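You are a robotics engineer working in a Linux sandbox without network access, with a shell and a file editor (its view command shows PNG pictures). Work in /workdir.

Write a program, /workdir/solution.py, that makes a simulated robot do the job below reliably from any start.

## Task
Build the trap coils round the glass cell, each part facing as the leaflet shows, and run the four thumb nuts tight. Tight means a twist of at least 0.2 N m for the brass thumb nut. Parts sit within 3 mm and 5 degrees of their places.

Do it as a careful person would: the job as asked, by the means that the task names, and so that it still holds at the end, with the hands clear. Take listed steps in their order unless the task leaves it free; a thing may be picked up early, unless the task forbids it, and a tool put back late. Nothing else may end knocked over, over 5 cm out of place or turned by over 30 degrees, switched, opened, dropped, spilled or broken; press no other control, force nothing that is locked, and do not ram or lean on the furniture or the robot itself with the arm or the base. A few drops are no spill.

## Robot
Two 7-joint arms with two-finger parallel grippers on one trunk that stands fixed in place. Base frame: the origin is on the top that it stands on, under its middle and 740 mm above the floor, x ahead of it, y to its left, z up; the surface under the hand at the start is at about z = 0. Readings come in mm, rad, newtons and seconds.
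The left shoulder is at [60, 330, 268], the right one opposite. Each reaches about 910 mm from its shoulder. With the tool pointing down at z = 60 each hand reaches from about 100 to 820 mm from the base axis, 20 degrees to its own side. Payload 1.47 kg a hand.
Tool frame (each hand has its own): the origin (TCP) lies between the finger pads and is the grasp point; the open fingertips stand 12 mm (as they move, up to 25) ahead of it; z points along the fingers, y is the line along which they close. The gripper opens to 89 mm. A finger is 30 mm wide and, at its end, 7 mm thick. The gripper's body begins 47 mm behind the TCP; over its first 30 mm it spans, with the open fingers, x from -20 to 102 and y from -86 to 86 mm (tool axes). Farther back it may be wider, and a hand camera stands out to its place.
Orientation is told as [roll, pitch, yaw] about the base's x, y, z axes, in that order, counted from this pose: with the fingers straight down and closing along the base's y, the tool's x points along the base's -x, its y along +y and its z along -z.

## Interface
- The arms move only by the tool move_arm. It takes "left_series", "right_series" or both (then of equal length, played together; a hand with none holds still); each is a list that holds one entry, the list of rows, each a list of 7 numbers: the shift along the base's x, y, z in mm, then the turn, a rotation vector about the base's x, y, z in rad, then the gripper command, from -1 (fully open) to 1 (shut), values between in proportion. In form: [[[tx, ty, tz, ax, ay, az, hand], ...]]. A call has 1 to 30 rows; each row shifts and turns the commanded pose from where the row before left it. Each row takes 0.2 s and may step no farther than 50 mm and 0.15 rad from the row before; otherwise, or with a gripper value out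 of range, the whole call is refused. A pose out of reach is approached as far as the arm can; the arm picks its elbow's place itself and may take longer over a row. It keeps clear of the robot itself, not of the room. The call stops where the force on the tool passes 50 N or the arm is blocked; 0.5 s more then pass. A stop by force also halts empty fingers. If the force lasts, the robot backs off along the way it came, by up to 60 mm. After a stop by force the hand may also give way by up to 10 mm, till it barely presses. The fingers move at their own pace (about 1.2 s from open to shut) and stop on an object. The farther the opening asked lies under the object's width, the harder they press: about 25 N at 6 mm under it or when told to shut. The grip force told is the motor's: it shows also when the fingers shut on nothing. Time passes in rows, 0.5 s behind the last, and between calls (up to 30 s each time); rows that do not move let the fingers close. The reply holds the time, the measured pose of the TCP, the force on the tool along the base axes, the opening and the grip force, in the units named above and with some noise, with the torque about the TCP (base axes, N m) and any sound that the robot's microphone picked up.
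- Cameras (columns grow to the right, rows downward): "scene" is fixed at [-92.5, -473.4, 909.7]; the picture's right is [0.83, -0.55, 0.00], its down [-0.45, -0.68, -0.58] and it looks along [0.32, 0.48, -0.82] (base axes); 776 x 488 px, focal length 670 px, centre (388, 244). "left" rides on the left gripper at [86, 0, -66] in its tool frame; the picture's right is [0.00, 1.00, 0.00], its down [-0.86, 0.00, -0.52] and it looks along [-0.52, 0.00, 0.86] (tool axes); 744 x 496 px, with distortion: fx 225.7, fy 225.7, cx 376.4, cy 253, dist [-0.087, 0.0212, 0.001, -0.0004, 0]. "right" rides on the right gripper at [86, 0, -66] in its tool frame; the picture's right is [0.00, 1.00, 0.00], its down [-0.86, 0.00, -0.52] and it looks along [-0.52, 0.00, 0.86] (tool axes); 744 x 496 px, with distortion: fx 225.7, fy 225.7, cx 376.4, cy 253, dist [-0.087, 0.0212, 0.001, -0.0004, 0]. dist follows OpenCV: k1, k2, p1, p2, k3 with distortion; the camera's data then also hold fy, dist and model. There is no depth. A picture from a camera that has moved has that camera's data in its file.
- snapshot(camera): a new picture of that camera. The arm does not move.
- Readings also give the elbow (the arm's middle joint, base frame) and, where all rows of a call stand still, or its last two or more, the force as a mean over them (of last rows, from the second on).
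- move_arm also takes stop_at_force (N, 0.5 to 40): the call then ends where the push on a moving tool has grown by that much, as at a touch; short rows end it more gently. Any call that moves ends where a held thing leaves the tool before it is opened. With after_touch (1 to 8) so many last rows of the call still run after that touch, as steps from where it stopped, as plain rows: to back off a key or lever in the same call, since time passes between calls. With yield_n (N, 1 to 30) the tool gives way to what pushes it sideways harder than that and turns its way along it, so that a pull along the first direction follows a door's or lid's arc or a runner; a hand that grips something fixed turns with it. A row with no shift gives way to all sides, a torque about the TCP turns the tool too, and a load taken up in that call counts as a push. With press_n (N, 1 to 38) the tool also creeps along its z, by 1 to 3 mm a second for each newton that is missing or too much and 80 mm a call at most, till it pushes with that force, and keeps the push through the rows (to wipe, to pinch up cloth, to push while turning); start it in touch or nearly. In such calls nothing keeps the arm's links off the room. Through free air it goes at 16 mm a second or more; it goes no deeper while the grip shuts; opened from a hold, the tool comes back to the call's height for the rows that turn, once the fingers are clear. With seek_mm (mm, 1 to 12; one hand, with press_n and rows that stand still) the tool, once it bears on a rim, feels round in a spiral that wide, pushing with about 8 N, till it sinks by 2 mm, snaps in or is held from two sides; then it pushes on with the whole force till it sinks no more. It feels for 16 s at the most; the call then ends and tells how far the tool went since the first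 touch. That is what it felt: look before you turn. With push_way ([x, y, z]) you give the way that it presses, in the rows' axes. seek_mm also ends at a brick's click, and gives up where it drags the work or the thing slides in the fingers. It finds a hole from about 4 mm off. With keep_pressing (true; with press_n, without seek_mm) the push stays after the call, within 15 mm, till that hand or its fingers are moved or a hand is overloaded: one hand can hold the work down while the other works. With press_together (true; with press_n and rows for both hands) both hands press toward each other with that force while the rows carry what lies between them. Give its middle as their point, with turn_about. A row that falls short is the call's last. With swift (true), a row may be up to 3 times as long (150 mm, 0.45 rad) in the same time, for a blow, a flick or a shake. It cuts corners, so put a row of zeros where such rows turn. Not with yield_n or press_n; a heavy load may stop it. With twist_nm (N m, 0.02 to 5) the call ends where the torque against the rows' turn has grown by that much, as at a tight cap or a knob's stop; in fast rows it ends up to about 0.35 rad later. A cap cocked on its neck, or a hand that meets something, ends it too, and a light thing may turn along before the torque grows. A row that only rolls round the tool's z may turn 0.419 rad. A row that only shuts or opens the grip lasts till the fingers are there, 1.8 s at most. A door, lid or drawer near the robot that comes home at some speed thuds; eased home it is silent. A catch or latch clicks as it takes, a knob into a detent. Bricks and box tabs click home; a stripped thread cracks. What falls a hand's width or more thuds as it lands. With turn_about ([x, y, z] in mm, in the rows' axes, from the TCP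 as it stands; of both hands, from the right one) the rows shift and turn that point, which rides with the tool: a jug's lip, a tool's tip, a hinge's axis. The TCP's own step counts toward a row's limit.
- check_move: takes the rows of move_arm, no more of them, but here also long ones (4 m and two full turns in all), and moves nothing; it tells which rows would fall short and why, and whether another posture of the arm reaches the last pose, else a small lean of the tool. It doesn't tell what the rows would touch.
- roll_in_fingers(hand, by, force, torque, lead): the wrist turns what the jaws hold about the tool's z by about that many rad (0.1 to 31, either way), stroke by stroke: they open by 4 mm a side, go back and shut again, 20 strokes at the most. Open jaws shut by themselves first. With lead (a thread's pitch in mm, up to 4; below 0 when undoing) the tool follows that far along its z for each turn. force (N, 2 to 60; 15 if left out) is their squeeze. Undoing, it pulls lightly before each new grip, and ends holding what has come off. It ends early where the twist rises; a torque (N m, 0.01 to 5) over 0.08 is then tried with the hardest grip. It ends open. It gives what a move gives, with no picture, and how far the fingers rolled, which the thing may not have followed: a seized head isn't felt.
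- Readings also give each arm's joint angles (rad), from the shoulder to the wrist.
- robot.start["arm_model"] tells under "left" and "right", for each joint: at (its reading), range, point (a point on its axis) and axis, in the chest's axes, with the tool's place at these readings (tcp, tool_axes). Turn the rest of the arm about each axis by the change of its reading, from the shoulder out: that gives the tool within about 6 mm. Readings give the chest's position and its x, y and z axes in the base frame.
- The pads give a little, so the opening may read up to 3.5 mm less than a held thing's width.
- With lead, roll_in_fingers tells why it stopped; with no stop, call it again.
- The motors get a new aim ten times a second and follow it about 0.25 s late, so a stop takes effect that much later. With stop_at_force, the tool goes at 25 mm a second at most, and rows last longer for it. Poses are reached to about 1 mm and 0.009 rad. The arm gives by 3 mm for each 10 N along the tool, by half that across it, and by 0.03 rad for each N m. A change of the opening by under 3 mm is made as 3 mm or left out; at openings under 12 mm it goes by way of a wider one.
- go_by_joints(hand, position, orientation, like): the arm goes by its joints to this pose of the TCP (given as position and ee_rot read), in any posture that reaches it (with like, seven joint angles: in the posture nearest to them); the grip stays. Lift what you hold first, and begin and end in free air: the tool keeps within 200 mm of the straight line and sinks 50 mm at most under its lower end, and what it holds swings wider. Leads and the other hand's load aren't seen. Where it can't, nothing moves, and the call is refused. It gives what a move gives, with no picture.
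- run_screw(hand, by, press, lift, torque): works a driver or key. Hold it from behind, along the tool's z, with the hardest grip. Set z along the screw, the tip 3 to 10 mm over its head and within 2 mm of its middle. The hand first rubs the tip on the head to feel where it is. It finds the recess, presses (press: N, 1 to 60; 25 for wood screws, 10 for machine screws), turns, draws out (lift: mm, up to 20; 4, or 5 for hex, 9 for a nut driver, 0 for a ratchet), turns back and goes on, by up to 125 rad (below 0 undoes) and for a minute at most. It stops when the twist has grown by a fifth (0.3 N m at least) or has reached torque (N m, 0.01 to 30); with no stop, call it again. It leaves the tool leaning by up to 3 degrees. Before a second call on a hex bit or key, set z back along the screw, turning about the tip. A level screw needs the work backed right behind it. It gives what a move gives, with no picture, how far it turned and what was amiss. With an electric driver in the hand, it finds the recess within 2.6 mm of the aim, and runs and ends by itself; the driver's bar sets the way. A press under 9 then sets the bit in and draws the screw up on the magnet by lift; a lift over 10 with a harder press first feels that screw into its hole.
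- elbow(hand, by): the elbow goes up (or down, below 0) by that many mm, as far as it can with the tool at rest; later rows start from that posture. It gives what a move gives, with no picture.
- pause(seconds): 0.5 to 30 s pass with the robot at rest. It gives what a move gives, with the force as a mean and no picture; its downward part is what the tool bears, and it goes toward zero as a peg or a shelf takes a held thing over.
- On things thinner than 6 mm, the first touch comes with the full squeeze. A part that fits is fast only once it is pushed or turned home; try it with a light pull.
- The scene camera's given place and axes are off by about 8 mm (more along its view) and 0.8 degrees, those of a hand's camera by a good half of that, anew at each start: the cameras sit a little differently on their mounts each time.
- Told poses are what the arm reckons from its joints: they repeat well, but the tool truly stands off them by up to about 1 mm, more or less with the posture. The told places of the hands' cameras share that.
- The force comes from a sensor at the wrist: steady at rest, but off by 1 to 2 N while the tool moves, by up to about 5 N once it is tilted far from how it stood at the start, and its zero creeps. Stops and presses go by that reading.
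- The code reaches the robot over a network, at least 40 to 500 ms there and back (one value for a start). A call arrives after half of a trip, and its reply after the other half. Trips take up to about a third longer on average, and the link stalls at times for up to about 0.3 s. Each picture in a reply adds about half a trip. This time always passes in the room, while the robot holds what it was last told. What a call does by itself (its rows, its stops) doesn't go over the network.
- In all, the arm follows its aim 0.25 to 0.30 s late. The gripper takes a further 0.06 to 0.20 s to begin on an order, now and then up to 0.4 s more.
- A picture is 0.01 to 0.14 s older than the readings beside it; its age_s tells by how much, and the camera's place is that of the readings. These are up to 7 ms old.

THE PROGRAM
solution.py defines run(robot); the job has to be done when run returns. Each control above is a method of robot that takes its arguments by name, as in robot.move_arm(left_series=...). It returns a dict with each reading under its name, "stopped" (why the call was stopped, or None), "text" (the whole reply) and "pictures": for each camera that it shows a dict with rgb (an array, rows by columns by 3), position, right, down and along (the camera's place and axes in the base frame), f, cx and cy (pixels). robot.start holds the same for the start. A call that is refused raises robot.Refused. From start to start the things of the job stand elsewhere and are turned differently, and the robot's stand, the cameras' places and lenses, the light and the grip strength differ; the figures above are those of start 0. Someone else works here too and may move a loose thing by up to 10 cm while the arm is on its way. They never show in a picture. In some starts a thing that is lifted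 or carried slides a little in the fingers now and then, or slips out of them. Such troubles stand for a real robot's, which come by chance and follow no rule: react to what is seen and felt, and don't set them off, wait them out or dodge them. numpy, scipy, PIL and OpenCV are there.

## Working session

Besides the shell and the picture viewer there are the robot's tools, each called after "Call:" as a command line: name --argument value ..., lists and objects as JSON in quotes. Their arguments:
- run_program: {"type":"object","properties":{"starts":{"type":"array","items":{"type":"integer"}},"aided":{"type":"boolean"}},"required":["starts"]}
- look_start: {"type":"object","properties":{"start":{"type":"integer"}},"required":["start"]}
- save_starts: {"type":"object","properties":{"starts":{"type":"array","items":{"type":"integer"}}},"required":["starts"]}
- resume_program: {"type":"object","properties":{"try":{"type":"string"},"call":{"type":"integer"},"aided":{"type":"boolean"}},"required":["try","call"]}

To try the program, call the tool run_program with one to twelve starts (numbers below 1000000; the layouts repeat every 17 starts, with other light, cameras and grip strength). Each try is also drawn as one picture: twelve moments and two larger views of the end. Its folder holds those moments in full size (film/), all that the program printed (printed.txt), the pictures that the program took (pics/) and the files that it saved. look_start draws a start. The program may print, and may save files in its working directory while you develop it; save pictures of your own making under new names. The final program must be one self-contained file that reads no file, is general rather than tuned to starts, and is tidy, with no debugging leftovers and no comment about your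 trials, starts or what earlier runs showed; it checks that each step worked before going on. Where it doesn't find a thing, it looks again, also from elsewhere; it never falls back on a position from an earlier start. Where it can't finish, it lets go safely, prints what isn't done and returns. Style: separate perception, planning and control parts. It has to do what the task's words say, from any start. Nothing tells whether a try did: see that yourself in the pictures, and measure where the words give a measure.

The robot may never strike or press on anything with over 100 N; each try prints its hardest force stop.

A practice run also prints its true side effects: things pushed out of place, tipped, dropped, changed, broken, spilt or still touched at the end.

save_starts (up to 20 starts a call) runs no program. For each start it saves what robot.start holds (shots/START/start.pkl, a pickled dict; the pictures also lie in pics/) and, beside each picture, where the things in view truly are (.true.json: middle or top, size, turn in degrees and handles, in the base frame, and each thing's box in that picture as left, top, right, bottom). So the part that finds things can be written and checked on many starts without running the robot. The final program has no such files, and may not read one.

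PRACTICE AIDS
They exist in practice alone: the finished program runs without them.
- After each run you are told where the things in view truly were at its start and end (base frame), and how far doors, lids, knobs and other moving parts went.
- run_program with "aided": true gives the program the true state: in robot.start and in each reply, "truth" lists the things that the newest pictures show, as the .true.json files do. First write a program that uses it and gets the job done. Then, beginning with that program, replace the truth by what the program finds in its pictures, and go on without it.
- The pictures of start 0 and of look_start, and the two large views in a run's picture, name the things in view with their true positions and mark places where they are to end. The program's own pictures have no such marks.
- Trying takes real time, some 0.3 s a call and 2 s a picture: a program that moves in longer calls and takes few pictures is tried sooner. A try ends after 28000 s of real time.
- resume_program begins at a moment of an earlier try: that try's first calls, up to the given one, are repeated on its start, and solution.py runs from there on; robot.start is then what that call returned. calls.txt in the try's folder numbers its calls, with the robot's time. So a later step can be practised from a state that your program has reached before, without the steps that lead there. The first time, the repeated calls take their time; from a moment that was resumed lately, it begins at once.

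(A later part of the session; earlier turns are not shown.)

```bash
cd /workdir; cat dev/p2.py
```

```text
# =============================================================================================
# Perception: pictures, outlines and fits
# =============================================================================================

def ramp(values, zero, one):
    return np.clip((values - zero) / (one - zero), 0.0, 1.0)


# How much a tone looks like each surface. A tone is log(red / green), log(green / blue) and
# log brightness, all taken against the grey of the table in the same picture.
LIKENESS = {
    "red": lambda u, v, b: ramp(u - np.abs(v), 0.15, 0.5),
    "blue": lambda u, v, b: ramp(np.minimum(-u, -v), 0.12, 0.3),
    "green": lambda u, v, b: ramp(np.minimum(-u, v), 0.05, 0.25),
    "copper": lambda u, v, b: ramp(np.minimum(2 * u, v), 0.08, 0.26) * ramp(u - v, 0.5, 0.25),
    "brass": lambda u, v, b: ramp(v - 0.8 * np.abs(u), 0.06, 0.24) * ramp(u, -0.25, -0.1),
    "rod": lambda u, v, b: ramp(u + v, 0.05, 0.4),
    "barb": lambda u, v, b: ramp(u + v - 0.5 * np.minimum(b, 0), 0.0, 0.6),
    "glass": lambda u, v, b: ramp(-u, 0.02, 0.12) * ramp(np.abs(v), 0.35, 0.2),
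    "black": lambda u, v, b: ramp(b, 0.2, -1.2) * ramp(np.hypot(u, v), 0.45, 0.2),
    "hole": lambda u, v, b: ramp(b, 0.6, -1.8),
    "peg": lambda u, v, b: ramp(b, 0.7, -0.3),
    "white": lambda u, v, b: ramp(b, -0.1, 0.4) * ramp(np.hypot(u, v), 0.3, 0.18),
    "paper": lambda u, v, b: ramp(b, -0.5, 0.5),
    "grey": lambda u, v, b: ramp(np.hypot(u, v), 0.22, 0.12),
}

Edges = namedtuple("Edges", "points slopes misses strength contrast colours")


class Camera:
    """A hand camera.

    Its correction is the pose that it truly has within the told one; its shift brings what its
    arm reckons into line with what the other arm does.
    """

    def __init__(self):
        self.correction = Pose()
        self.shift = np.zeros(3)


class View:
    """One picture of a hand camera, taken with the tool at this pose and opening."""

    def __init__(self, picture, camera, tool, opening):
        axes = np.stack([picture[key] for key in ("right", "down", "along")], 1)
        self.told = Pose(picture["position"], Rotation.from_matrix(axes).as_matrix())
        self.camera, self.tool = camera, tool
        self.focal = np.array([picture["f"], picture.get("fy", picture["f"])], float)
        self.centre = np.array([picture["cx"], picture["cy"]], float)
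        self.distortion = [float(k) for k in picture.get("dist", [0.0] * 5)]
        self.image = cv2.GaussianBlur(np.asarray(picture["rgb"], np.float32), (0, 0), 0.6)
        self.free = self._free_of_hand(tool, opening)
        self.grey = self._table_grey()

    @property
    def pose(self):
        return (self.told @ self.camera.correction).shifted(self.camera.shift)

    def _pixels(self, points):
        depth = np.maximum(points[..., 2], 1e-3)
        x, y = np.clip(points[..., 0] / depth, -3, 3), np.clip(points[..., 1] / depth, -3, 3)
        k1, k2, p1, p2, k3 = self.distortion
        r2 = x * x + y * y
        scale = 1 + r2 * (k1 + r2 * (k2 + r2 * k3))
        u = x * scale + 2 * p1 * x * y + p2 * (r2 + 2 * x * x)
        v = y * scale + p1 * (r2 + 2 * y * y) + 2 * p2 * x * y
        return np.stack([u, v], -1) * self.focal + self.centre

    def project(self, points):
        return self._pixels(self.pose.local(points))

    def _free_of_hand(self, tool, opening):
        free = np.zeros(self.image.shape[:2], np.uint8)
        free[4:-4, 4:-4] = 1
        for box in finger_boxes(opening) + PALM_BOXES[:1]:
            pixels = self.project((tool @ box.pose).apply(box.surface(15.0)))
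            cv2.fillConvexPoly(free, cv2.convexHull(pixels.astype(np.int32)), 0)
        return cv2.erode(free, np.ones((5, 5), np.uint8))

    def _table_grey(self):
        x, y = np.meshgrid(np.arange(100, 500, 10.0), np.arange(-520, 520, 10.0))
        pixels = self.project(np.stack([x, y, 0 * x], -1))
        colours = self.sample(pixels)[self.shows(pixels)]
        return np.median(colours if len(colours) > 100 else self.image[self.free > 0], axis=0)

    def shows(self, pixels):
        column = np.clip(pixels[..., 0], 0, self.free.shape[1] - 1).astype(int)
        row = np.clip(pixels[..., 1], 0, self.free.shape[0] - 1).astype(int)
        return self.free[row, column] > 0

    def sample(self, pixels, mode=cv2.INTER_LINEAR):
        return cv2.remap(self.image, pixels.astype(np.float32), None, mode,
                         borderMode=cv2.BORDER_REPLICATE)

    def tones(self, colours):
        logs = np.log((np.maximum(colours, 0) + 8) / (self.grey + 8))
        red, green, blue = logs[..., 0], logs[..., 1], logs[..., 2]
        return red - green, green - blue, (red + green + blue) / 3


def hidden_by(things, eye, points):
    """Which of the points lie behind one of the things."""
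    hidden = np.zeros(len(points), bool)
    target = points.mean(axis=0)
    spread, way = np.linalg.norm(points - target, axis=1).max(), target - eye
    for thing in things:
        share = np.clip((thing.middle - eye) @ way / (way @ way), 0, 1)
        if np.linalg.norm(eye + share * way - thing.middle) < thing.kind.size + spread:
            for shape in thing.kind.shapes:
                pose = thing.pose @ shape.pose
                hidden |= shape.entry(pose.local(eye), (points - eye) @ pose.R) < 0.995
    return hidden


def outline(thing, view, others, cues):
    """The visible outline of a thing: points, the outward normal there, and the colours.

    It is that of the exact shapes, or with cues that of the shapes that are only cues.
    """
    shapes = thing.kind.shapes
    eye = thing.pose.local(view.pose.t)
    step = 2.5 * np.linalg.norm(eye - thing.kind.middle) / view.focal[0]
    points, normals, colours = [], [], []
    for shape in shapes:
        if shape.colour and shape.exact != cues:
            spots, along, outward = shape.outline(shape.pose.local(eye), step)
            across = unit(np.cross(spots - shape.pose.local(eye), along))
            across *= np.sign(np.sum(across * outward, axis=1, keepdims=True))
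            points.append(shape.pose.apply(spots))
            normals.append(across @ shape.pose.R.T)
            colours += [shape.colour] * len(spots)
    points, normals, colours = np.vstack(points), np.vstack(normals), np.array(colours)
    keep = view.shows(view.project(thing.pose.apply(points)))
    ways = points + 0.3 * normals - eye
    for shape in shapes:
        entry = shape.entry(shape.pose.local(eye), ways @ shape.pose.R)
        keep &= np.where(colours == shape.colour, np.isinf(entry), entry > 0.995)
    points, normals = thing.pose.apply(points[keep]), normals[keep] @ thing.pose.R.T
    others = [other for other in others if other is not thing]
    seen = ~hidden_by(others, view.pose.t, points) if len(points) else np.zeros(0, bool)
    return points[seen], normals[seen], colours[keep][seen]


def trace(thing, view, others, reach, cues=False):
    """Looks for the picture's edge within about reach pixels of each point of the outline.

    misses tell how far outward it lies, slopes how the outline moves with the point (pixels
    per mm), and contrast how much more the inside looks like the thing than the outside.
    """
    points, normals, colours = outline(thing, view, others, cues)
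    if not len(points):
        return Edges(points, points, *[np.zeros(0)] * 3, colours)
    pixels = view.project(points)
    jacobian = np.stack([view.project(points + 0.1 * axis) - pixels for axis in np.eye(3)], 2) * 10
    along = np.einsum("nij,nj->ni", jacobian, np.cross(points - view.pose.t, normals))
    across = unit(along[:, ::-1] * [1, -1])
    across *= np.sign(np.einsum("ni,nij,nj->n", across, jacobian, normals))[:, None]
    slopes = np.einsum("ni,nij->nj", across, jacobian)

    stride = 0.25 if reach < 2 else 0.5
    near, far = round(0.5 / stride), round(1.5 / stride)
    offsets = stride * np.arange(-round(2.5 * reach / stride) - far,
                                 round(2.5 * reach / stride) + far + 1)
    profiles = view.sample(pixels[:, None] + offsets[:, None] * across[:, None], cv2.INTER_CUBIC)
    likeness = np.zeros(profiles.shape[:2])
    for colour in set(colours) & set(LIKENESS):
        likeness[colours == colour] = LIKENESS[colour](*view.tones(profiles[colours == colour]))
    contrast = likeness[:, :-2 * far] - likeness[:, 2 * far:]
    profiles, offsets = profiles[:, far - near:near - far], offsets[far:-far]
    steepness = np.linalg.norm(profiles[:, 2 * near:] - profiles[:, :-2 * near], axis=2)
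    before, middle, after = steepness[:, :-2], steepness[:, 1:-1], steepness[:, 2:]
    merit = middle * ((middle >= before) & (middle > after))
    merit *= np.maximum(contrast[:, 1:-1] + 0.15, 0.03) * np.exp(-0.5 * (offsets[1:-1] / reach) ** 2)
    best = np.arange(len(points)), merit.argmax(axis=1)
    bend = np.minimum(before[best] - 2 * middle[best] + after[best], -1e-6)
    misses = offsets[1:-1][best[1]] + stride * np.clip((before - after)[best] / bend / 2, -1, 1)
    strength = ramp(middle[best], 3, 10) * (merit[best] > 0)
    return Edges(points, slopes, misses, strength, contrast[:, len(offsets) // 2], colours)


def robust_step(rows, misses, weights, spread, so_far, reach):
    """The step that best explains the misses, where all steps together stay within spread."""
    rows = rows * spread
    prior = np.divide(so_far, spread, out=np.zeros(len(spread)), where=spread > 0)
    step = np.zeros(len(spread))
    for scale in (1.5, 0.8, 0.5, 0.4):
        trust = weights / (1 + ((misses - rows @ step) / (scale * reach)) ** 2)
        step = np.linalg.solve(rows.T @ (rows * trust[:, None]) + np.eye(len(spread)),
                               rows.T @ (trust * misses) - prior)
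    return step * spread


def motion_rows(edges, pivot, axes):
    """How the outline moves with a shift along these axes and a turn about them at pivot."""
    return np.hstack([edges.slopes @ axes, np.cross(edges.points - pivot, edges.slopes) @ axes])


# How far a fit may move a thing: shifts along x, y and z, then turns about them.
ON_LEVEL = (20, 20, 0, 0, 0, 0.3)
ANY_LEVEL = (20, 20, 8, 0, 0, 0.3)
ANY_WAY = (20, 20, 8, 0.3, 0.3, 0.3)


def fit(thing, views, others, spread, reaches=(4, 2.5, 1.5, 1, 1), axes=np.eye(3)):
    """Moves the thing until its outline lies on the edges in the pictures."""
    spread, so_far = np.array(spread, float), np.zeros(6)
    for reach in reaches:
        traces = [trace(thing, view, others, reach) for view in views]
        rows = np.vstack([motion_rows(edges, thing.middle, axes) for edges in traces])
        step = robust_step(rows, np.concatenate([edges.misses for edges in traces]),
                           np.concatenate([edges.strength for edges in traces]),
                           spread, so_far, reach)
        thing.pose = thing.pose.turned(axes @ step[3:], thing.middle).shifted(axes @ step[:3])
        so_far += step


def match(thing, views, others):
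    """The share of the thing's visible outline that the pictures bear out, and its length."""
    marks = []
    for view in views:
        edges = trace(thing, view, others, 1.5)
        coloured = np.where(edges.colours == "steel", 1.0, 0.4 + ramp(edges.contrast, 0, 0.35) * 0.6)
        marks.append(edges.strength * coloured * np.exp(-0.5 * (edges.misses / 0.7) ** 2))
    marks = np.concatenate(marks)
    return float(marks.sum()) / (len(marks) + 5), len(marks)


def refit(thing, views, others, tight, loose, axes=np.eye(3)):
    """The thing fitted within the tight spread, unless the loose one is clearly better."""
    others = [other for other in others if other is not thing]
    near, far = Thing(thing.kind, thing.pose), Thing(thing.kind, thing.pose)
    fit(near, views, others, tight, (2.5, 1.5, 1, 1), axes)
    fit(far, views, others, loose, (10, 7, 4, 2.5, 1.5, 1, 1), axes)
    near_match, far_match = match(near, views, others)[0], match(far, views, others)[0]
    return (far, far_match) if far_match > near_match + 0.12 else (near, near_match)


def nearest_views(point, views, count):
    """The views that show this point from nearest."""
    showing = [view for view in views if view.shows(view.project(point))]
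    return sorted(showing, key=lambda view: np.linalg.norm(view.pose.t - point))[:count]


def calibrate(camera, views, things, others, reaches):
    """Finds how the camera sits on its mount, along with the places of the things."""
    spread = np.array([5, 5, 5, 0.012, 0.012, 0.012] + [*ON_LEVEL] * len(things), float)
    so_far = np.zeros(len(spread))
    so_far[:6] = [*camera.correction.t, *spin_of(camera.correction.R)]
    for reach in reaches:
        rows, traces = [], []
        for index, thing in enumerate(things, 1):
            for view in nearest_views(thing.middle, views, len(views)):
                edges = trace(thing, view, others, reach)
                block = np.zeros((len(edges.points), len(spread)))
                block[:, :6] = -motion_rows(edges, view.pose.t, view.pose.R)
                block[:, 6 * index:6 * index + 6] = motion_rows(edges, thing.middle, np.eye(3))
                rows.append(block)
                traces.append(edges)
        if not traces:
            return
        step = robust_step(np.vstack(rows), np.concatenate([edges.misses for edges in traces]),
                           np.concatenate([edges.strength for edges in traces]),
                           spread, so_far, reach)
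        so_far += step
        camera.correction = camera.correction @ Pose(step[:3], spin(step[3:6]))
        for thing, move in zip(things, step[6:].reshape(-1, 6)):
            thing.pose = thing.pose.turned(move[3:], thing.middle).shifted(move[:3])


def reading_offset(views):
    """How far the tool stands, level, off its reading, where the camera's told place is right."""
    rows = np.vstack([np.hstack([view.tool.R, np.eye(3)[:, :2]]) for view in views])
    gaps = np.concatenate([view.told.t - view.tool.t for view in views])
    return np.append(np.linalg.lstsq(rows, gaps, rcond=None)[0][3:], 0.0)
```

```bash
cd /workdir; cat dev/p3.py
```

```text
# =============================================================================================
# Perception: finding things
# =============================================================================================

TABLE = (-90.0, 700.0, -760.0, 760.0)


class FloorPlan:
    """The views laid over each other on level planes; what lies in a plane shows sharply."""

    GRAIN = 2.0

    def __init__(self, views, region=TABLE):
        self.views = views
        self.x, self.y = np.meshgrid(np.arange(region[0], region[1], self.GRAIN),
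                                     np.arange(region[2], region[3], self.GRAIN), indexing="ij")
        spots = np.stack([self.x, self.y, np.full_like(self.x, 20.0)], -1).reshape(-1, 3)
        self.unblocked = [~hidden_by([Thing(ROBOT_BODY, Pose())], view.pose.t, spots)
                          .reshape(self.x.shape) for view in views]
        self.planes = {}

    def _plane(self, height):
        if height not in self.planes:
            points = np.stack([self.x, self.y, np.full_like(self.x, height)], -1)
            layers, total = [], np.zeros(self.x.shape, np.float32)
            for view, unblocked in zip(self.views, self.unblocked):
                pixels = view.project(points)
                ways = points - view.pose.t
                far = np.linalg.norm(ways, axis=-1)
                weight = ramp(-ways[..., 2] / far, 0.45, 0.8) * (350 / far) ** 2
                weight *= view.shows(pixels) & unblocked
                shown = weight > 0
                tones = [tone.astype(np.float16) for tone in view.tones(view.sample(pixels)[shown])]
                layers.append((shown, weight[shown].astype(np.float16), tones))
                total += weight
            self.planes[height] = layers, total
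        return self.planes[height]

    def layer(self, colour, height):
        """How much each spot of the plane at this height looks like that surface."""
        layers, total = self._plane(height)
        likeness = np.zeros(self.x.shape, np.float32)
        for shown, weight, tones in layers:
            likeness[shown] += weight * LIKENESS[colour](*[t.astype(np.float32) for t in tones])
        return likeness / (total + 0.05)

    def _offsets(self, extent):
        cells = math.ceil(extent / self.GRAIN)
        return np.meshgrid(*[self.GRAIN * np.arange(-cells, cells + 1)] * 2, indexing="ij")

    @staticmethod
    def _filtered(layer, kernel):
        return cv2.filter2D(layer, -1, kernel.astype(np.float32), borderType=cv2.BORDER_REPLICATE)

    def band(self, layer, inner, outer):
        """The mean of the layer between these two distances from each spot."""
        distance = np.hypot(*self._offsets(outer))
        inside = (distance >= inner) & (distance <= outer)
        return self._filtered(layer, inside / inside.sum())

    def bar(self, layer, half, yaws, rim=0.0):
        """How well a rectangle round each spot covers the layer at its best yaw, and that yaw.

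        With a rim, what the layer shows in a band that wide round the rectangle counts against it.
        """
        x, y = self._offsets(math.hypot(half[0] + 2 * rim, half[1] + 2 * rim))
        best, best_yaw = np.full_like(layer, -np.inf), np.zeros_like(layer)
        for yaw in yaws:
            c, s = math.cos(yaw), math.sin(yaw)
            out = np.maximum(np.abs(c * x + s * y) - half[0], np.abs(c * y - s * x) - half[1])
            inside, outside = out < 0, (out > rim) & (out < 2 * rim)
            score = self._filtered(layer, inside / inside.sum() - outside / max(outside.sum(), 1))
            best_yaw[score > best] = yaw
            best = np.maximum(best, score)
        return best, best_yaw

    def value(self, layer, points):
        points = np.asarray(points)
        i = np.round((points[..., 0] - self.x[0, 0]) / self.GRAIN).astype(int)
        j = np.round((points[..., 1] - self.y[0, 0]) / self.GRAIN).astype(int)
        return layer[np.clip(i, 0, layer.shape[0] - 1), np.clip(j, 0, layer.shape[1] - 1)]

    def peaks(self, score, least, apart, count):
        """The best spots of a score that lie on the grey table, as (x, y, 0)."""
        on_table = cv2.blur(self.layer("grey", 8), (71, 71)) > 0.3
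        score, found = score * on_table, []
        while len(found) < count and score.max() > least:
            index = np.unravel_index(score.argmax(), score.shape)
            found.append(np.array([self.x[index], self.y[index], 0.0]))
            score = np.where(np.hypot(self.x - found[-1][0], self.y - found[-1][1]) < apart, 0, score)
        return found


def best_fit(guesses, views, others, spread, reaches=(4, 2.5, 1.5, 1), keep=2):
    """Fits the likeliest of the guesses and returns the best one with its match."""
    views = nearest_views(guesses[0].middle, views, 5)
    if not views:
        return guesses[0], 0.0
    if len(guesses) > keep:
        for guess in guesses:
            fit(guess, views, others, spread, reaches[:2])
        guesses = sorted(guesses, key=lambda guess: -match(guess, views, others)[0])[:keep]
    for guess in guesses:
        fit(guess, views, others, spread, reaches)
    return max(((guess, match(guess, views, others)[0]) for guess in guesses), key=lambda g: g[1])


def ring_guesses(plan, kind):
    """Rings by their colour and bore; the ears give the turn, to within a quarter."""
    layer = plan.layer(kind.shapes[0].colour, 8 if kind is PLATE else 18)
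    score = plan.band(layer, 22, 40) - 0.5 * plan.band(layer, 0, 10) - plan.band(layer, 68, 76)
    guesses = []
    for spot in plan.peaks(score, 0.4, 80, 4):
        around = (plan.x - spot[0]) + 1j * (plan.y - spot[1])
        ears = (np.abs(around) > 49) & (np.abs(around) < 66)
        phase = np.angle(np.sum(layer[ears] * np.exp(4j * np.angle(around[ears]))))
        guesses.append(Thing(kind, Pose(spot, about_z((phase - math.pi) / 4))))
    return guesses


def rough_rings(views):
    plan = FloorPlan(views)
    return [ring for kind in RINGS for ring in ring_guesses(plan, kind)]


def faced(thing, turns, views, others):
    """The thing, in that one of so many like-looking turns at which its cues are seen."""
    cue = thing.kind.shapes[-1].colour
    views = nearest_views(thing.middle, views, 5)

    def shown(guess):
        traces = [trace(guess, view, others, 1, cues=True) for view in views]
        contrasts = [value for edges in traces for value in edges.contrast[edges.colours == cue]]
        return sum(contrasts) / (len(contrasts) + 10)

    return max((Thing(thing.kind, thing.pose @ Pose(R=about_z(k * TURN / turns)))
                for k in range(turns)), key=shown)


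def find_rings(plan, kind, others):
    found = [best_fit([guess], plan.views, others, ON_LEVEL) for guess in ring_guesses(plan, kind)]
    return [(faced(ring, 4, plan.views, others), quality) for ring, quality in found]


def find_stands(plan, others):
    """The stand by its black cradle and the four rods beside it."""
    black = plan.layer("black", 48)
    cradles = plan.band(black, 0, 16) - plan.band(black, 38, 50)
    columns = np.minimum(plan.layer("rod", 75), plan.layer("rod", 100))
    rods = cv2.dilate(plan.band(columns, 0, 3) - plan.band(columns, 7, 12), np.ones((3, 3)))
    shifts = np.stack(np.meshgrid(*[np.arange(-14, 15, 2.0)] * 2, [0.0]), -1).reshape(-1, 3)
    feet = np.array([(x, y, 0.0) for x, y in RODS])
    guesses = []
    for spot in plan.peaks(cradles, 0.1, 30, 8):
        for yaw in np.arange(0, TURN, 0.035):
            centres = spot + shifts - about_z(yaw) @ [0, 74.5, 0]
            seen = plan.value(rods, centres[:, None] + feet @ about_z(yaw).T)
            score = np.sqrt(np.maximum(seen, 0)).mean(axis=1) + plan.value(cradles, spot + shifts)
            guesses.append((score.max(), Pose(centres[score.argmax()], about_z(yaw))))
    if not guesses:
        return []
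    pose = max(guesses, key=lambda guess: guess[0])[1]
    return [best_fit([Thing(STAND, pose)], plan.views, others, ON_LEVEL, (2.5, 1.5, 1, 1))]


def find_cells(plan, others):
    """The cell by its green knob; the tint of the glass tells which way it points."""
    green, glass = plan.layer("green", 48), plan.layer("glass", 18)
    body = np.array([(x, y, 0.0) for x in (-6, 0, 6) for y in range(-96, -36, 4)])
    found = []
    for spot in plan.peaks(plan.band(green, 0, 8) - plan.band(green, 17, 24), 0.25, 30, 3):
        turns = [about_z(yaw) for yaw in np.arange(0, TURN, 0.04)]
        turn = max(turns, key=lambda R: plan.value(glass, spot + body @ R.T).mean())
        guess = Thing(CELL, Pose(spot - turn @ CELL.shapes[0].pose.t * [1, 1, 0], turn))
        found.append(best_fit([guess], plan.views, others, ON_LEVEL))
    return found


def find_boards(plan, others):
    score, yaws = plan.bar(plan.layer("white", 8), (52, 105), np.arange(30) * math.pi / 30, 6)
    found = []
    for spot in plan.peaks(score, 0.25, 100, 3):
        if not covered(spot, others):
            guess = Thing(BOARD, Pose(spot, about_z(plan.value(yaws, spot))))
            board, quality = best_fit([guess], plan.views, others, ON_LEVEL, (6, 4, 2.5, 1.5, 1))
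            found.append((faced(board, 2, plan.views, others), quality))
    return found


def find_leaflets(plan, others):
    """The leaflet by its foot: a long straight step from the table up to brighter paper."""
    paper = cv2.GaussianBlur(plan.layer("paper", 0), (0, 0), 1.0)
    step = np.clip(cv2.Sobel(paper, -1, 0, 1) / 8, -0.02, 0.03)
    score, yaws = plan.bar(step, (1.5, 210), np.arange(-0.3, 0.301, 0.0125))
    found = []
    for spot in plan.peaks(score * (plan.x > 300), 0.006, 15, 1):
        foot = Pose(spot, about_z(plan.value(yaws, spot)))
        guesses = [Thing(LEAFLET, foot @ Pose((0, aside, 0))) for aside in (-30, -15, 0, 15, 30)]
        found.append(best_fit(guesses, plan.views, others, ON_LEVEL, (6, 4, 2.5, 1.5)))
    return found


def resting(kind, middle, tilt, heading, floor):
    """A thing with its middle over that spot, tilted toward heading and resting on floor."""
    turn = about_z(heading) @ spin([0, tilt, 0])
    origin = middle - turn @ kind.middle
    origin[2] = floor - (kind.points @ turn[2]).min()
    return Thing(kind, Pose(origin, turn))


def floors(spot, others):
    """The heights on which a thing at this spot may stand."""
    boards = [other for other in others if other.kind is BOARD]
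    margins = [(np.abs(board.pose.local(spot)) - BOARD.shapes[0].half)[:2].max() for board in boards]
    if margins and abs(min(margins)) > 10:
        return [BOARD_TOP if min(margins) < 0 else 0.0]
    return [0.0, BOARD_TOP]


NUT_ON_RIM = 0.75


def lie_of(kind, spot, views, others, tilts, enough):
    """Fits a spacer or a nut at this spot: upright if that matches, else in the other tilts."""
    upright = [resting(kind, spot, 0.0, 0.0, floor) for floor in floors(spot, others)]
    best = best_fit(upright, views, others, ON_LEVEL)
    for tilt in tilts if best[1] < enough else ():
        headings = np.arange(8) * TURN / 8 if tilt < math.pi else [0.0]
        guesses = [resting(kind, spot, tilt, heading, floor)
                   for heading in headings for floor in floors(spot, others)]
        thing, quality = best_fit(guesses, views, others, (20, 20, 0.5, 0.01, 0.01, 0.4))
        if quality - 0.05 > best[1]:
            best = thing, quality - 0.05
    return best


def find_nuts(plan, others):
    brass = plan.layer("brass", 18)
    spots = plan.peaks(plan.band(brass, 0, 11) - plan.band(brass, 20, 28), 0.2, 22, 9)
    return [lie_of(NUT, spot, plan.views, others, (NUT_ON_RIM,), 0.7)
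            for spot in spots if not covered(spot, others)]


def find_spacers(plan, others):
    """Standing spacers as dark columns through three planes, lying ones as dark bars."""
    layers = [plan.layer("black", height) for height in (18, 32, 48)]
    columns = np.min([plan.band(layer, 0, 6) - plan.band(layer, 14, 22) for layer in layers], axis=0)
    found = [lie_of(SPACER, spot, plan.views, others, (), 0)
             for spot in plan.peaks(columns, 0.12, 14, 12) if not covered(spot, others)]
    others = others + [thing for thing, quality in found if quality > GOOD_MATCH]
    score, yaws = plan.bar(plan.layer("black", 8), (28, 7), np.arange(16) * math.pi / 16, 6)
    for spot in plan.peaks(score, 0.22, 16, 10):
        if not covered(spot, others):
            guesses = [resting(SPACER, spot, TURN / 4, plan.value(yaws, spot), floor)
                       for floor in floors(spot, others)]
            found.append(best_fit(guesses, plan.views, others, (20, 20, 1, 0.03, 0.03, 0.3)))
    return found


def covered(spot, others):
    """Whether one of the things, other than the flat board, takes up this spot of the table."""
    for other in others:
        if other.kind is LEAFLET:
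            ahead, aside, _ = other.pose.local(spot)
            if ahead > 0 and abs(aside) < 210:
                return True
        elif other.kind is not BOARD and np.hypot(*(other.points - spot).T[:2]).min() < 4:
            return True
    return False


GOOD_MATCH, FAIR_MATCH, POOR_MATCH, NO_MATCH = 0.43, 0.35, 0.25, 0.17
FINDERS = {
    LEAFLET: find_leaflets, BOARD: find_boards, STAND: find_stands,
    PLATE: lambda plan, others: find_rings(plan, PLATE, others),
    RED_COIL: lambda plan, others: find_rings(plan, RED_COIL, others),
    BLUE_COIL: lambda plan, others: find_rings(plan, BLUE_COIL, others),
    CELL: find_cells, SPACER: find_spacers, NUT: find_nuts,
}

STOCK = {LEAFLET: 1, BOARD: 1, STAND: 1, PLATE: 2, RED_COIL: 1, BLUE_COIL: 1, CELL: 1,
         SPACER: 4, NUT: 4}


class Scene:
    """Where everything is believed to be."""

    def __init__(self):
        self.body = Thing(ROBOT_BODY, Pose())
        self.loose = []
        self.mounted = []
        self.last_seen = []
        self.sought = []

    @property
    def things(self):
        return [self.body] + self.loose + self.mounted

    @property
    def obstacles(self):
        return self.things + [thing for thing in self.last_seen if self.missing(thing.kind)]

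    @property
    def stand(self):
        return next(iter(self.of(STAND)), None)

    def of(self, kind):
        return [thing for thing in self.loose if thing.kind is kind]

    def besides(self, thing):
        return [other for other in self.obstacles if other is not thing]

    def missing(self, kind):
        return STOCK[kind] - sum(thing.kind is kind for thing in self.things)

    def move_stand(self, pose):
        change = pose @ self.stand.pose.inverse()
        for thing in [self.stand] + self.mounted:
            thing.pose = change @ thing.pose

    def lose(self, thing):
        self.loose.remove(thing)
        self.last_seen.append(thing)

    def losses(self, thing):
        """How often such a thing has been given up at this very place."""
        return sum(old.kind is thing.kind and flat_distance(old.middle, thing.middle) < 5
                   for old in self.sought)

    def search(self, views, region=TABLE):
        """Adds the missing things that these views show."""
        plan = FloorPlan(views, region)
        for kind, finder in FINDERS.items():
            found = finder(plan, self.things) if self.missing(kind) else []
            for thing, quality in sorted(found, key=lambda item: -item[1]):
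                twins = [other for other in self.things if other.kind is kind
                         and flat_distance(other.middle, thing.middle) < 12]
                doubt = 0.06 * self.losses(thing) * (kind in ROUND)
                if quality > GOOD_MATCH + doubt and self.missing(kind) and not twins:
                    self.loose.append(thing)
        self.last_seen = [thing for thing in self.last_seen if self.missing(thing.kind)]

    def refine(self, views):
        """Fits the parts anew, once the cameras are known better."""
        for thing in self.loose:
            if thing.kind in PARTS:
                thing.pose = best_fit([Thing(thing.kind, thing.pose)], views, self.besides(thing),
                                      (2, 2, 0, 0, 0, 0.03), (1.5, 1))[0].pose

    def review(self, view, target):
        """Updates the parts round the target from a close view, and loses those that have gone."""
        for thing in [thing for thing in self.loose if thing.kind in PARTS]:
            away = flat_distance(thing.middle, target.middle)
            if away > 160:
                continue
            guess, others = Thing(thing.kind, thing.pose), self.besides(thing)
            quality, length = match(guess, [view], others)
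            fit(guess, [view], others, (4, 4, 0, 0, 0, 0.1), (5, 3, 1.5, 1, 1))
            fitted = match(guess, [view], others)[0]
            if fitted > max(quality, FAIR_MATCH) and away < 90:
                thing.pose = guess.pose
            found_again = self.losses(thing) > 0
            size = thing.kind.size * view.focal[0] / np.linalg.norm(thing.middle - view.pose.t)
            if thing is target:
                least = POOR_MATCH if found_again else GOOD_MATCH
            else:
                least = NO_MATCH if length > size and not found_again else 0.0
            if max(quality, fitted) < least:
                self.lose(thing)
```

```bash
cd /workdir; cat dev/p4.py dev/p5.py
```

```text
# =============================================================================================
# Planning
# =============================================================================================

# The leaflet's steps: each part's seat in the stand's frame, and the height of its underside
# where it first meets the rods or the cradle.
Step = namedtuple("Step", "kind seat entry")
STEPS = ([Step(PLATE, Pose((0, 0, BASE_TOP)), ROD_TOP), Step(RED_COIL, Pose((0, 0, 29)), ROD_TOP),
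          Step(CELL, Pose((0, 74.4, 49)), 54.0)]
         + [Step(SPACER, Pose((x, y, 33.5)), ROD_TOP) for x, y in RODS]
         + [Step(BLUE_COIL, Pose((0, 0, 78)), ROD_TOP - 14.2), Step(PLATE, Pose((0, 0, 97)), ROD_TOP)]
         + [Step(NUT, Pose((x, y, NUT_RESTING)), ROD_TOP) for x, y in RODS])
TRAVEL_HEIGHT = 135.0

# The opening that the fingers read on a part, and the one with which they come and go.
Jaws = namedtuple("Jaws", "width opening")
JAWS = {PLATE: Jaws(30.5, 41.0), RED_COIL: Jaws(30.7, 41.0), BLUE_COIL: Jaws(30.7, 41.0),
        CELL: Jaws(30.0, 42.0), SPACER: Jaws(15.2, 27.0), NUT: Jaws(25.2, 37.0)}

# A way to hold a part: the tool's pose in the part's frame, and how awkward that is.
Hold = namedtuple("Hold", "tool cost")
# A way to move a part: the tool's pose in its frame, for taking it and for letting it go.
Move = namedtuple("Move", "arm thing hold pick put seats")


@lru_cache(maxsize=None)
def holds(kind):
    """Rings are taken by their wall with one finger in the bore, the rest across their body."""
    def pads_on(spot, heading, lean=0.0, aside=0.0, depth=0.0):
        turn = about_z(heading) @ spin([0, lean, 0]) @ DOWNWARD
        return Pose(spot - turn @ [aside, 0, fingertip(JAWS[kind].width) - depth], turn)

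    quarter = TURN / 4
    if kind in RINGS:
        sides = (quarter, -quarter, 0.0 if kind is PLATE else math.pi)
        tips = {0.0: 1.6, 0.17: 4.2} if kind is PLATE else {0.0: 2.5, 0.17: 11.0}
        return [Hold(pads_on(about_z(side + aside) @ [27, 0, tips[abs(lean)]], side + aside + way, lean),
                     12 * abs(lean) + 6 * abs(aside))
                for side, aside, way, lean
                in product(sides, (0.0, 0.15, -0.15), (quarter, -quarter), (0.0, 0.17, -0.17))]
    height, headings, depths, asides = {
        CELL: (19.0, (quarter, -quarter), (9, 7, 5), (0,)),
        SPACER: (45.0, (0,), (7, 5.5, 4), (0, 4, -4, 8, -8, 11, -11)),
        NUT: (10.5, (0,), (7, 5.5, 4), (0, 4, -4, 8, -8, 11, -11))}[kind]
    return [Hold(pads_on(height * UP, heading, lean, aside, depth),
                 3 * abs(lean) + 0.1 * abs(aside) + 0.2 * (depths[0] - depth))
            for heading, lean, aside, depth
            in product(headings, np.radians(np.arange(-60, 61, 15)), asides, depths)]


def faces(kind, pose):
    """The poses of a part that can't be told from this one."""
    if kind not in ROUND:
        return [pose]
    ends = [pose]
    if kind is SPACER and pose.tilt > 1:
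        ends.append(pose @ Pose().turned([0, math.pi, 0], kind.middle))
    return [end @ Pose(R=about_z(k * TURN / 24)) for end in ends for k in range(24)]


@lru_cache(maxsize=None)
def hand_points(opening, closed):
    """Points on the hand, in the tool frame, as it closes from the one opening to the other."""
    fine = finger_boxes(opening) + finger_boxes(closed)[::4]
    coarse = PALM_BOXES + CAMERA_BOXES + [WRIST_TUBE]
    return np.vstack([shape.pose.apply(shape.surface(step))
                      for shapes, step in ((fine, 5.0), (coarse, 9.0)) for shape in shapes])


class Relief:
    """How high the things stand over each spot of the table, and within margins round it."""

    GRAIN = 2.0
    CORNER = np.array([-400.0, -1000.0])
    CELLS = (700, 1000)
    MARGINS = (2, 4, 8, 16)

    def __init__(self, things, spared=None):
        """What stands right under the spared point is left out: the rod that a part goes on."""
        heights = np.zeros(self.CELLS, np.float32)
        points = np.vstack([thing.points for thing in things])
        if spared is not None:
            points = points[np.hypot(*(points - spared).T[:2]) > 3.5]
        np.maximum.at(heights, self._cells(points), points[:, 2])
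        self.layers = []
        for margin in self.MARGINS:
            steps = np.arange(-margin, margin + 1, self.GRAIN)
            disc = np.hypot(*np.meshgrid(steps, steps)) < margin + 1
            self.layers.append(cv2.dilate(heights, disc.astype(np.uint8)))
        self.room = cv2.distanceTransform((heights == 0).astype(np.uint8), cv2.DIST_L2, 5)

    def _cells(self, points):
        cells = np.rint((points[:, :2] - self.CORNER) / self.GRAIN).astype(int)
        return tuple(np.clip(cells[:, axis], 0, self.CELLS[axis] - 1) for axis in (0, 1))

    def clearance(self, points, above=1.0):
        """The widest margin that these points keep from all that reaches up to them, or 0."""
        cells, kept = self._cells(points), 0
        for margin, layer in zip(self.MARGINS, self.layers):
            if (points[:, 2] < layer[cells] + above).any():
                break
            kept = margin
        return kept

    def room_at(self, spots):
        """How far the table is bare round each spot."""
        return self.room[self._cells(spots)] * self.GRAIN


class Arm:
    """Where an arm reaches and how it swings.

    Its polar coordinates are the wrist's radius and bearing from the shoulder, the height of
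    the TCP, the tool's roll and pitch, and its twist: the yaw counted from that bearing. The
    last joint ends its travel at twists of 0 and one turn.
    """

    WRIST = 247.0
    CRANK = 76.0
    JOINT = Tube(0, 0, 48, -45, 45).surface(12.0)

    def __init__(self, side):
        self.side = side
        self.shoulder = np.array([60.0, 330.0 * side, 268.0])
        self.failures = []

    def polar(self, tool, twist=math.pi):
        x, y, _ = tool.t - self.WRIST * tool.axis - self.shoulder
        roll, pitch, yaw = Rotation.from_matrix(tool.R @ DOWNWARD).as_euler("xyz")
        bearing = math.atan2(y, x)
        return np.array([math.hypot(x, y), bearing, tool.t[2], roll, pitch,
                         twist + wrap(yaw - bearing - twist)])

    def tool_at(self, polar):
        radius, bearing, height, roll, pitch, twist = polar
        turn = Rotation.from_euler("xyz", [roll, pitch, bearing + twist]).as_matrix() @ DOWNWARD
        x, y, _ = self.shoulder + about_z(bearing)[:, 0] * radius + self.WRIST * turn[:, 2]
        return Pose((x, y, height), turn)

    def joint(self, tool):
        """Where the forearm ends."""
        wrist = tool.t - self.WRIST * tool.axis
        inward = self.shoulder - wrist
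        return wrist + self.CRANK * unit(inward - inward @ tool.axis * tool.axis)

    def stretch(self, tool):
        return np.linalg.norm(self.joint(tool) - self.shoulder)

    def clearance(self, tool, points, relief, above=1.0):
        return relief.clearance(np.vstack([tool.apply(points), self.joint(tool) + self.JOINT]), above)

    def cost(self, tool, points, relief):
        """How awkward it is to come straight down to this pose; infinite where it can't be done."""
        lean, stretch = math.pi - tool.tilt, self.stretch(tool)
        apart = min(flat_distance(tool.t - back * tool.axis, self.shoulder * [1, -1, 1]) + spare
                    for back, spare in ((self.WRIST, 0), (120, 30)))
        if lean > 1.1 or abs(tool.R[2, 1]) > 0.2 or not 104 < stretch < 640 or apart < 140:
            return math.inf
        twist = abs(self.polar(tool)[5] - math.pi)
        clearance = self.clearance(tool, points, relief) if twist < math.pi - 0.2 else 0
        return ({0: math.inf, 2: 4.0, 4: 1.5, 8: 0.3, 16: 0.0}[clearance] + 1.5 * lean
                + 0.05 * twist ** 2 + 3 * ramp(twist, 2.6, 2.95)
                + ramp(stretch, 140, 104) + ramp(stretch, 500, 640) + 6 * ramp(apart, 225, 160)
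                + self.misgivings(tool))

    def misgivings(self, tool):
        """The cost of being like the poses that have failed before."""
        return sum(0.4 + 8 * ramp(np.linalg.norm(spin_of(tool.R @ failed.R.T)), 0.45, 0.1)
                   for failed in self.failures if np.linalg.norm(tool.t - failed.t) < 35)

    def route(self, start, twist, goal, points, relief):
        """Poses from start to goal that swing round the shoulder clear of all things, or None."""
        first, last = self.polar(start, twist), self.polar(goal)
        change = np.abs(last - first)
        length = math.hypot(change[0], change[1] * max(first[0], last[0]), change[2])
        shares = np.linspace(0, 1, 2 + int(max(length / 40, (change[1] + change[3:].sum()) / 0.14)))
        hump = np.sqrt(np.maximum(np.sin(math.pi * shares), 0))[:, None]
        enough = min(self.clearance(pose, points, relief, 8) for pose in (start, goal))
        detours = sorted(product((0, 50, 100, 160, -60), (0, 50, 110, 180)),
                         key=lambda detour: abs(detour[0]) + detour[1])
        for wanted, (inward, rise) in product((16, 8, 4), detours):
            polars = first + shares[:, None] * (last - first) + hump * [-inward, 0, rise, 0, 0, 0]
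            poses = [self.tool_at(polar) for polar in polars[1:]]
            if all(100 < self.stretch(pose) < 645
                   and self.clearance(pose, points, relief, 8) >= min(wanted, enough)
                   for pose in poses[:-1]):
                return poses
        return None


def raised(tool, points, height=TRAVEL_HEIGHT):
    """The pose straight above this one at which none of the points is under that height."""
    return tool.shifted(max(height - tool.apply(points)[:, 2].min(), 0) * UP)


def thinned(route, most):
    """At most so many poses of a route, with its last one."""
    return route[::-math.ceil(len(route) / most)][::-1]


def aligned(tool, load, pose):
    """The tool's pose, near this one, that brings its load to that pose, or a like-looking one."""
    part = tool @ load.pose
    if load.kind in ROUND:
        turn = unit(np.cross(part.axis, UP)) * part.tilt
    else:
        turn = spin_of(pose.R @ part.R.T)
    return tool.turned(turn, part.t).shifted(pose.t - part.t)


def upright_tool(x, y, z, yaw):
    return Pose((x, y, z), about_z(yaw) @ DOWNWARD)


def on_nut(x, y, z, yaw):
    """The upright tool on a nut whose underside is at that point."""
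    return upright_tool(x, y, z + 5 + fingertip(JAWS[NUT].width), yaw)


def mountable(kind, tool):
    """Whether a part that is held so, by the tool in its frame, can go straight to its seat."""
    return kind is not NUT or (tool.tilt > math.pi - 0.07 and flat_distance(tool.t, (0, 0)) < 2)


class Planner:
    """Chooses how to take a part and where to put it.

    A part goes to its seat if it can. If not, it is stood on a bare spot to be taken anew.
    """

    RELAY_COST = 4.0

    def __init__(self, arms, scene, kind):
        self.arms, self.scene, self.kind = arms, scene, kind
        self.points = hand_points(JAWS[kind].opening, JAWS[kind].width)

    def ranked(self, arm, tool, poses, relief):
        """The tool's poses on a part in one of these poses, with their costs, best first."""
        tools = [pose @ tool for pose in poses]
        costs = [arm.cost(tool, self.points, relief) for tool in tools]
        return [(costs[k], tools[k]) for k in np.argsort(costs) if costs[k] < math.inf]

    def bare_spots(self, near, relief):
        """Spots on the bare table, not far from this point, on which to stand the part."""
        x, y = np.meshgrid(np.arange(150, 480, 15.0), np.arange(-450, 451, 15.0))
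        spots = np.stack([x, y, 0 * x], -1).reshape(-1, 3)
        room = relief.room_at(spots) - np.hypot(*self.kind.points.T[:2]).max()
        spans = np.array([np.hypot(*(spots - arm.shoulder).T[:2]) for arm in self.arms])
        cost = (np.hypot(*(spots - near).T[:2]) / 300 + 4 * ramp(room, 70, 10)
                + 2 * ramp(spans.min(axis=0), 270, 190))
        cost[(room < 10) | (spans.min(axis=0) < 190)] = math.inf
        chosen = []
        while len(chosen) < 6 and cost.min() < math.inf:
            chosen.append(spots[cost.argmin()])
            cost[np.linalg.norm(spots - chosen[-1], axis=1) < 70] = math.inf
        return chosen

    def relays(self, arm, tool, spots, relief):
        """The tool's poses for standing the part on one of the spots, with their costs."""
        turns = [about_z(k * TURN / 12) for k in range(12)]
        return sorted(((cost + 0.3 * rank, put) for rank, spot in enumerate(spots) for cost, put
                       in self.ranked(arm, tool, [Pose(spot, turn) for turn in turns], relief)),
                      key=lambda item: item[0])

    def best_move(self, things, seat):
        """The best way to take one of these parts toward the seat, or None."""
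        seat_relief = Relief(self.scene.obstacles, spared=seat.t)
        queue, order = [], count()
        for thing in things:
            relief = Relief(self.scene.besides(thing))
            spots = self.bare_spots(thing.middle, relief)
            for arm, hold in product(self.arms, holds(self.kind)):
                task = arm, thing, hold.tool, relief
                queue.append((hold.cost + self.RELAY_COST, next(order), (*task, spots)))
                if thing.pose.tilt < 0.1 and mountable(self.kind, hold.tool):
                    queue.append((hold.cost, next(order), (*task, None)))
        heapq.heapify(queue)
        while queue:
            cost, _, task = heapq.heappop(queue)
            if isinstance(task, Move):
                return task
            arm, thing, tool, relief, spots = task
            picks = self.ranked(arm, tool, faces(self.kind, thing.pose), relief)
            if picks:
                puts = (self.ranked(arm, tool, faces(self.kind, seat), seat_relief) if spots is None
                        else self.relays(arm, tool, spots, relief))
                if puts:
                    move = Move(arm, thing, tool, picks[0][1], puts[0][1], spots is None)
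                    heapq.heappush(queue, (cost + picks[0][0] + puts[0][0], next(order), move))
        return None

    def best_reach(self, nut):
        """The arm and the upright pose with which to work on a nut that is on its rod."""
        relief = Relief(self.scene.besides(nut), spared=nut.pose.t)
        ways = [(cost + 0.5 * (arm.polar(pose)[5] - math.pi) ** 2, arm, pose) for arm in self.arms
                for cost, pose in self.ranked(arm, on_nut(0, 0, 0, 0), faces(NUT, nut.pose), relief)]
        return min(ways, key=lambda way: way[0])[1:] if ways else None

# =============================================================================================
# Control: one hand
# =============================================================================================

class Setback(Exception):
    """A step went wrong in a way that another attempt may mend."""


def after(pose, row):
    return Pose(pose.t + row[:3], spin(row[3:6]) @ pose.R)


def rows_between(start, poses, opening, step, turn_step):
    """The rows that lead from start through these poses, in the steps that the robot counts in."""
    rows, command = [], float(np.clip(1 - 2 * opening / FULL_OPENING, -1, 1))
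    for pose in poses:
        shift, turn = pose.t - start.t, spin_of(pose.R @ start.R.T)
        parts = max(1, math.ceil(max(np.linalg.norm(shift) / step, np.linalg.norm(turn) / turn_step)))
        shares = np.linspace(0, 1, parts + 1)[:, None]
        totals = np.hstack([np.round(shares * shift, 1), np.round(shares * turn, 3)])
        rows += [[*change, command] for change in np.diff(totals, axis=0).round(3).tolist()]
        start = after(start, totals[-1])
    return rows


class Hand:
    """One arm with its gripper and camera. Its load is a Thing placed in the tool frame."""

    def __init__(self, robot, name):
        self.robot, self.name = robot, name
        self.arm, self.camera = Arm(1 if name == "left" else -1), Camera()
        self.offset = np.zeros(3)
        self.load = None
        self._read(robot.start)
        self.aim, self.asked = self.tool, self.opening

    def _read(self, reply):
        def value(key):
            return reply[f"{self.name}_{key}"]

        turn = Rotation.from_euler("xyz", value("ee_rot")).as_matrix() @ DOWNWARD
        self.tool = Pose(value("position") + self.offset, turn)
        self.opening, self.force = value("gripper_width"), np.array(value("ft_force"))
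        self.twist = math.pi + self.arm.side * value("joint angles")[6]
        self.stopped = reply.get("stopped") or next((key for key in reply if "out of reach" in key), None)

    def correct_readings(self, by):
        self.offset = self.offset + by
        self.tool, self.aim = self.tool.shifted(by), self.aim.shifted(by)

    @property
    def holding(self):
        return self.load is not None and self.opening > JAWS[self.load.kind].width - 7

    @property
    def carried(self):
        return Thing(self.load.kind, self.tool @ self.load.pose)

    def points(self, opening=None):
        """Points on the hand and its load, in the tool frame, as it goes to that opening."""
        now = round(self.opening)
        points = hand_points(max(now, opening or 0), min(now, opening or now))
        return points if self.load is None else np.vstack([points, self.load.points])

    def follow(self, poses, step=48.0, **options):
        """Moves through the poses. Tells whether it got to the end without a stop."""
        rows = rows_between(self.aim, poses, self.asked, step, 0.148)
        for first in range(0, len(rows), 30):
            batch = rows[first:first + 30]
            self._read(self.robot.move_arm(**{f"{self.name}_series": [batch]}, **options))
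            self.aim = reduce(after, batch, self.aim)
            astray = (np.linalg.norm(self.aim.t - self.tool.t) > 5
                      or np.linalg.norm(spin_of(self.aim.R @ self.tool.R.T)) > 0.05)
            if self.stopped or astray:
                self.aim = self.tool
                return False
        return True

    def shift(self, by, **options):
        return self.follow([self.aim.shifted(by)], **options)

    def lower(self, height, step=5.0, force=5.0):
        """Goes straight down to that height of the TCP. Tells whether it touched nothing."""
        line = self.aim
        free = self.shift((height - line.t[2]) * UP, step=step, stop_at_force=force)
        if self.stopped and flat_distance(line.t, self.tool.t) < 2:
            self.aim = line.shifted((self.tool.t[2] - line.t[2]) * UP)
        return free

    def grip(self, opening):
        self.asked = opening
        self.follow([self.aim])

    def settle(self, goal, keys, within=0.3):
        """Goes to a pose so closely that the key points, in the tool frame, are within so much.

        The joints stick a little, so each correction is made along with a dip from above.
        """
        self.follow([goal], step=5.0, stop_at_force=6.0)
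        for _ in range(6):
            misses = goal.apply(keys) - self.tool.apply(keys)
            if self.stopped or np.hypot(*misses.T[:2]).max() < within:
                break
            turn = 0.7 * spin_of(goal.R @ self.tool.R.T)
            aim = self.aim.turned(turn, self.tool.apply(keys).mean(axis=0))
            aim = aim.shifted(0.7 * misses.mean(axis=0) * [1, 1, 0])
            self.follow([aim.shifted(4 * UP), aim])
        return not self.stopped

    def look(self):
        self.follow([self.aim])
        picture = self.robot.snapshot(camera=self.name)["pictures"][self.name]
        return View(picture, self.camera, self.tool, self.opening)

    def reach(self, poses, opening):
        """Asks the robot how many of the poses it can go through, as far as one question allows."""
        rows = np.array(rows_between(self.aim, poses, opening, math.inf, math.inf))[:30]
        lengths, turns = [np.cumsum(np.linalg.norm(part, axis=1)) for part in np.hsplit(rows[:, :6], 2)]
        rows = rows[(lengths < 3900) & (turns < 1.95 * TURN)]
        answer = self.robot.check_move(**{f"{self.name}_series": [rows.tolist()]})
        short = [re.search(r"\d+", text) for key, text in answer.items() if "fall short" in key]
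        return int(short[0].group()) - 1 if short else len(poses)

    def roll(self, by, torque, lead):
        """Turns what is between the jaws, stroke by stroke. Tells how far, and whether it is tight."""
        reply = self.robot.roll_in_fingers(hand=self.name, by=by, force=15, torque=torque, lead=lead)
        self._read(reply)
        self.aim, self.asked, self.load = self.tool, self.opening, None
        return reply.get("fingers rolled", 0.0), "torque asked for" in (self.stopped or "")
```

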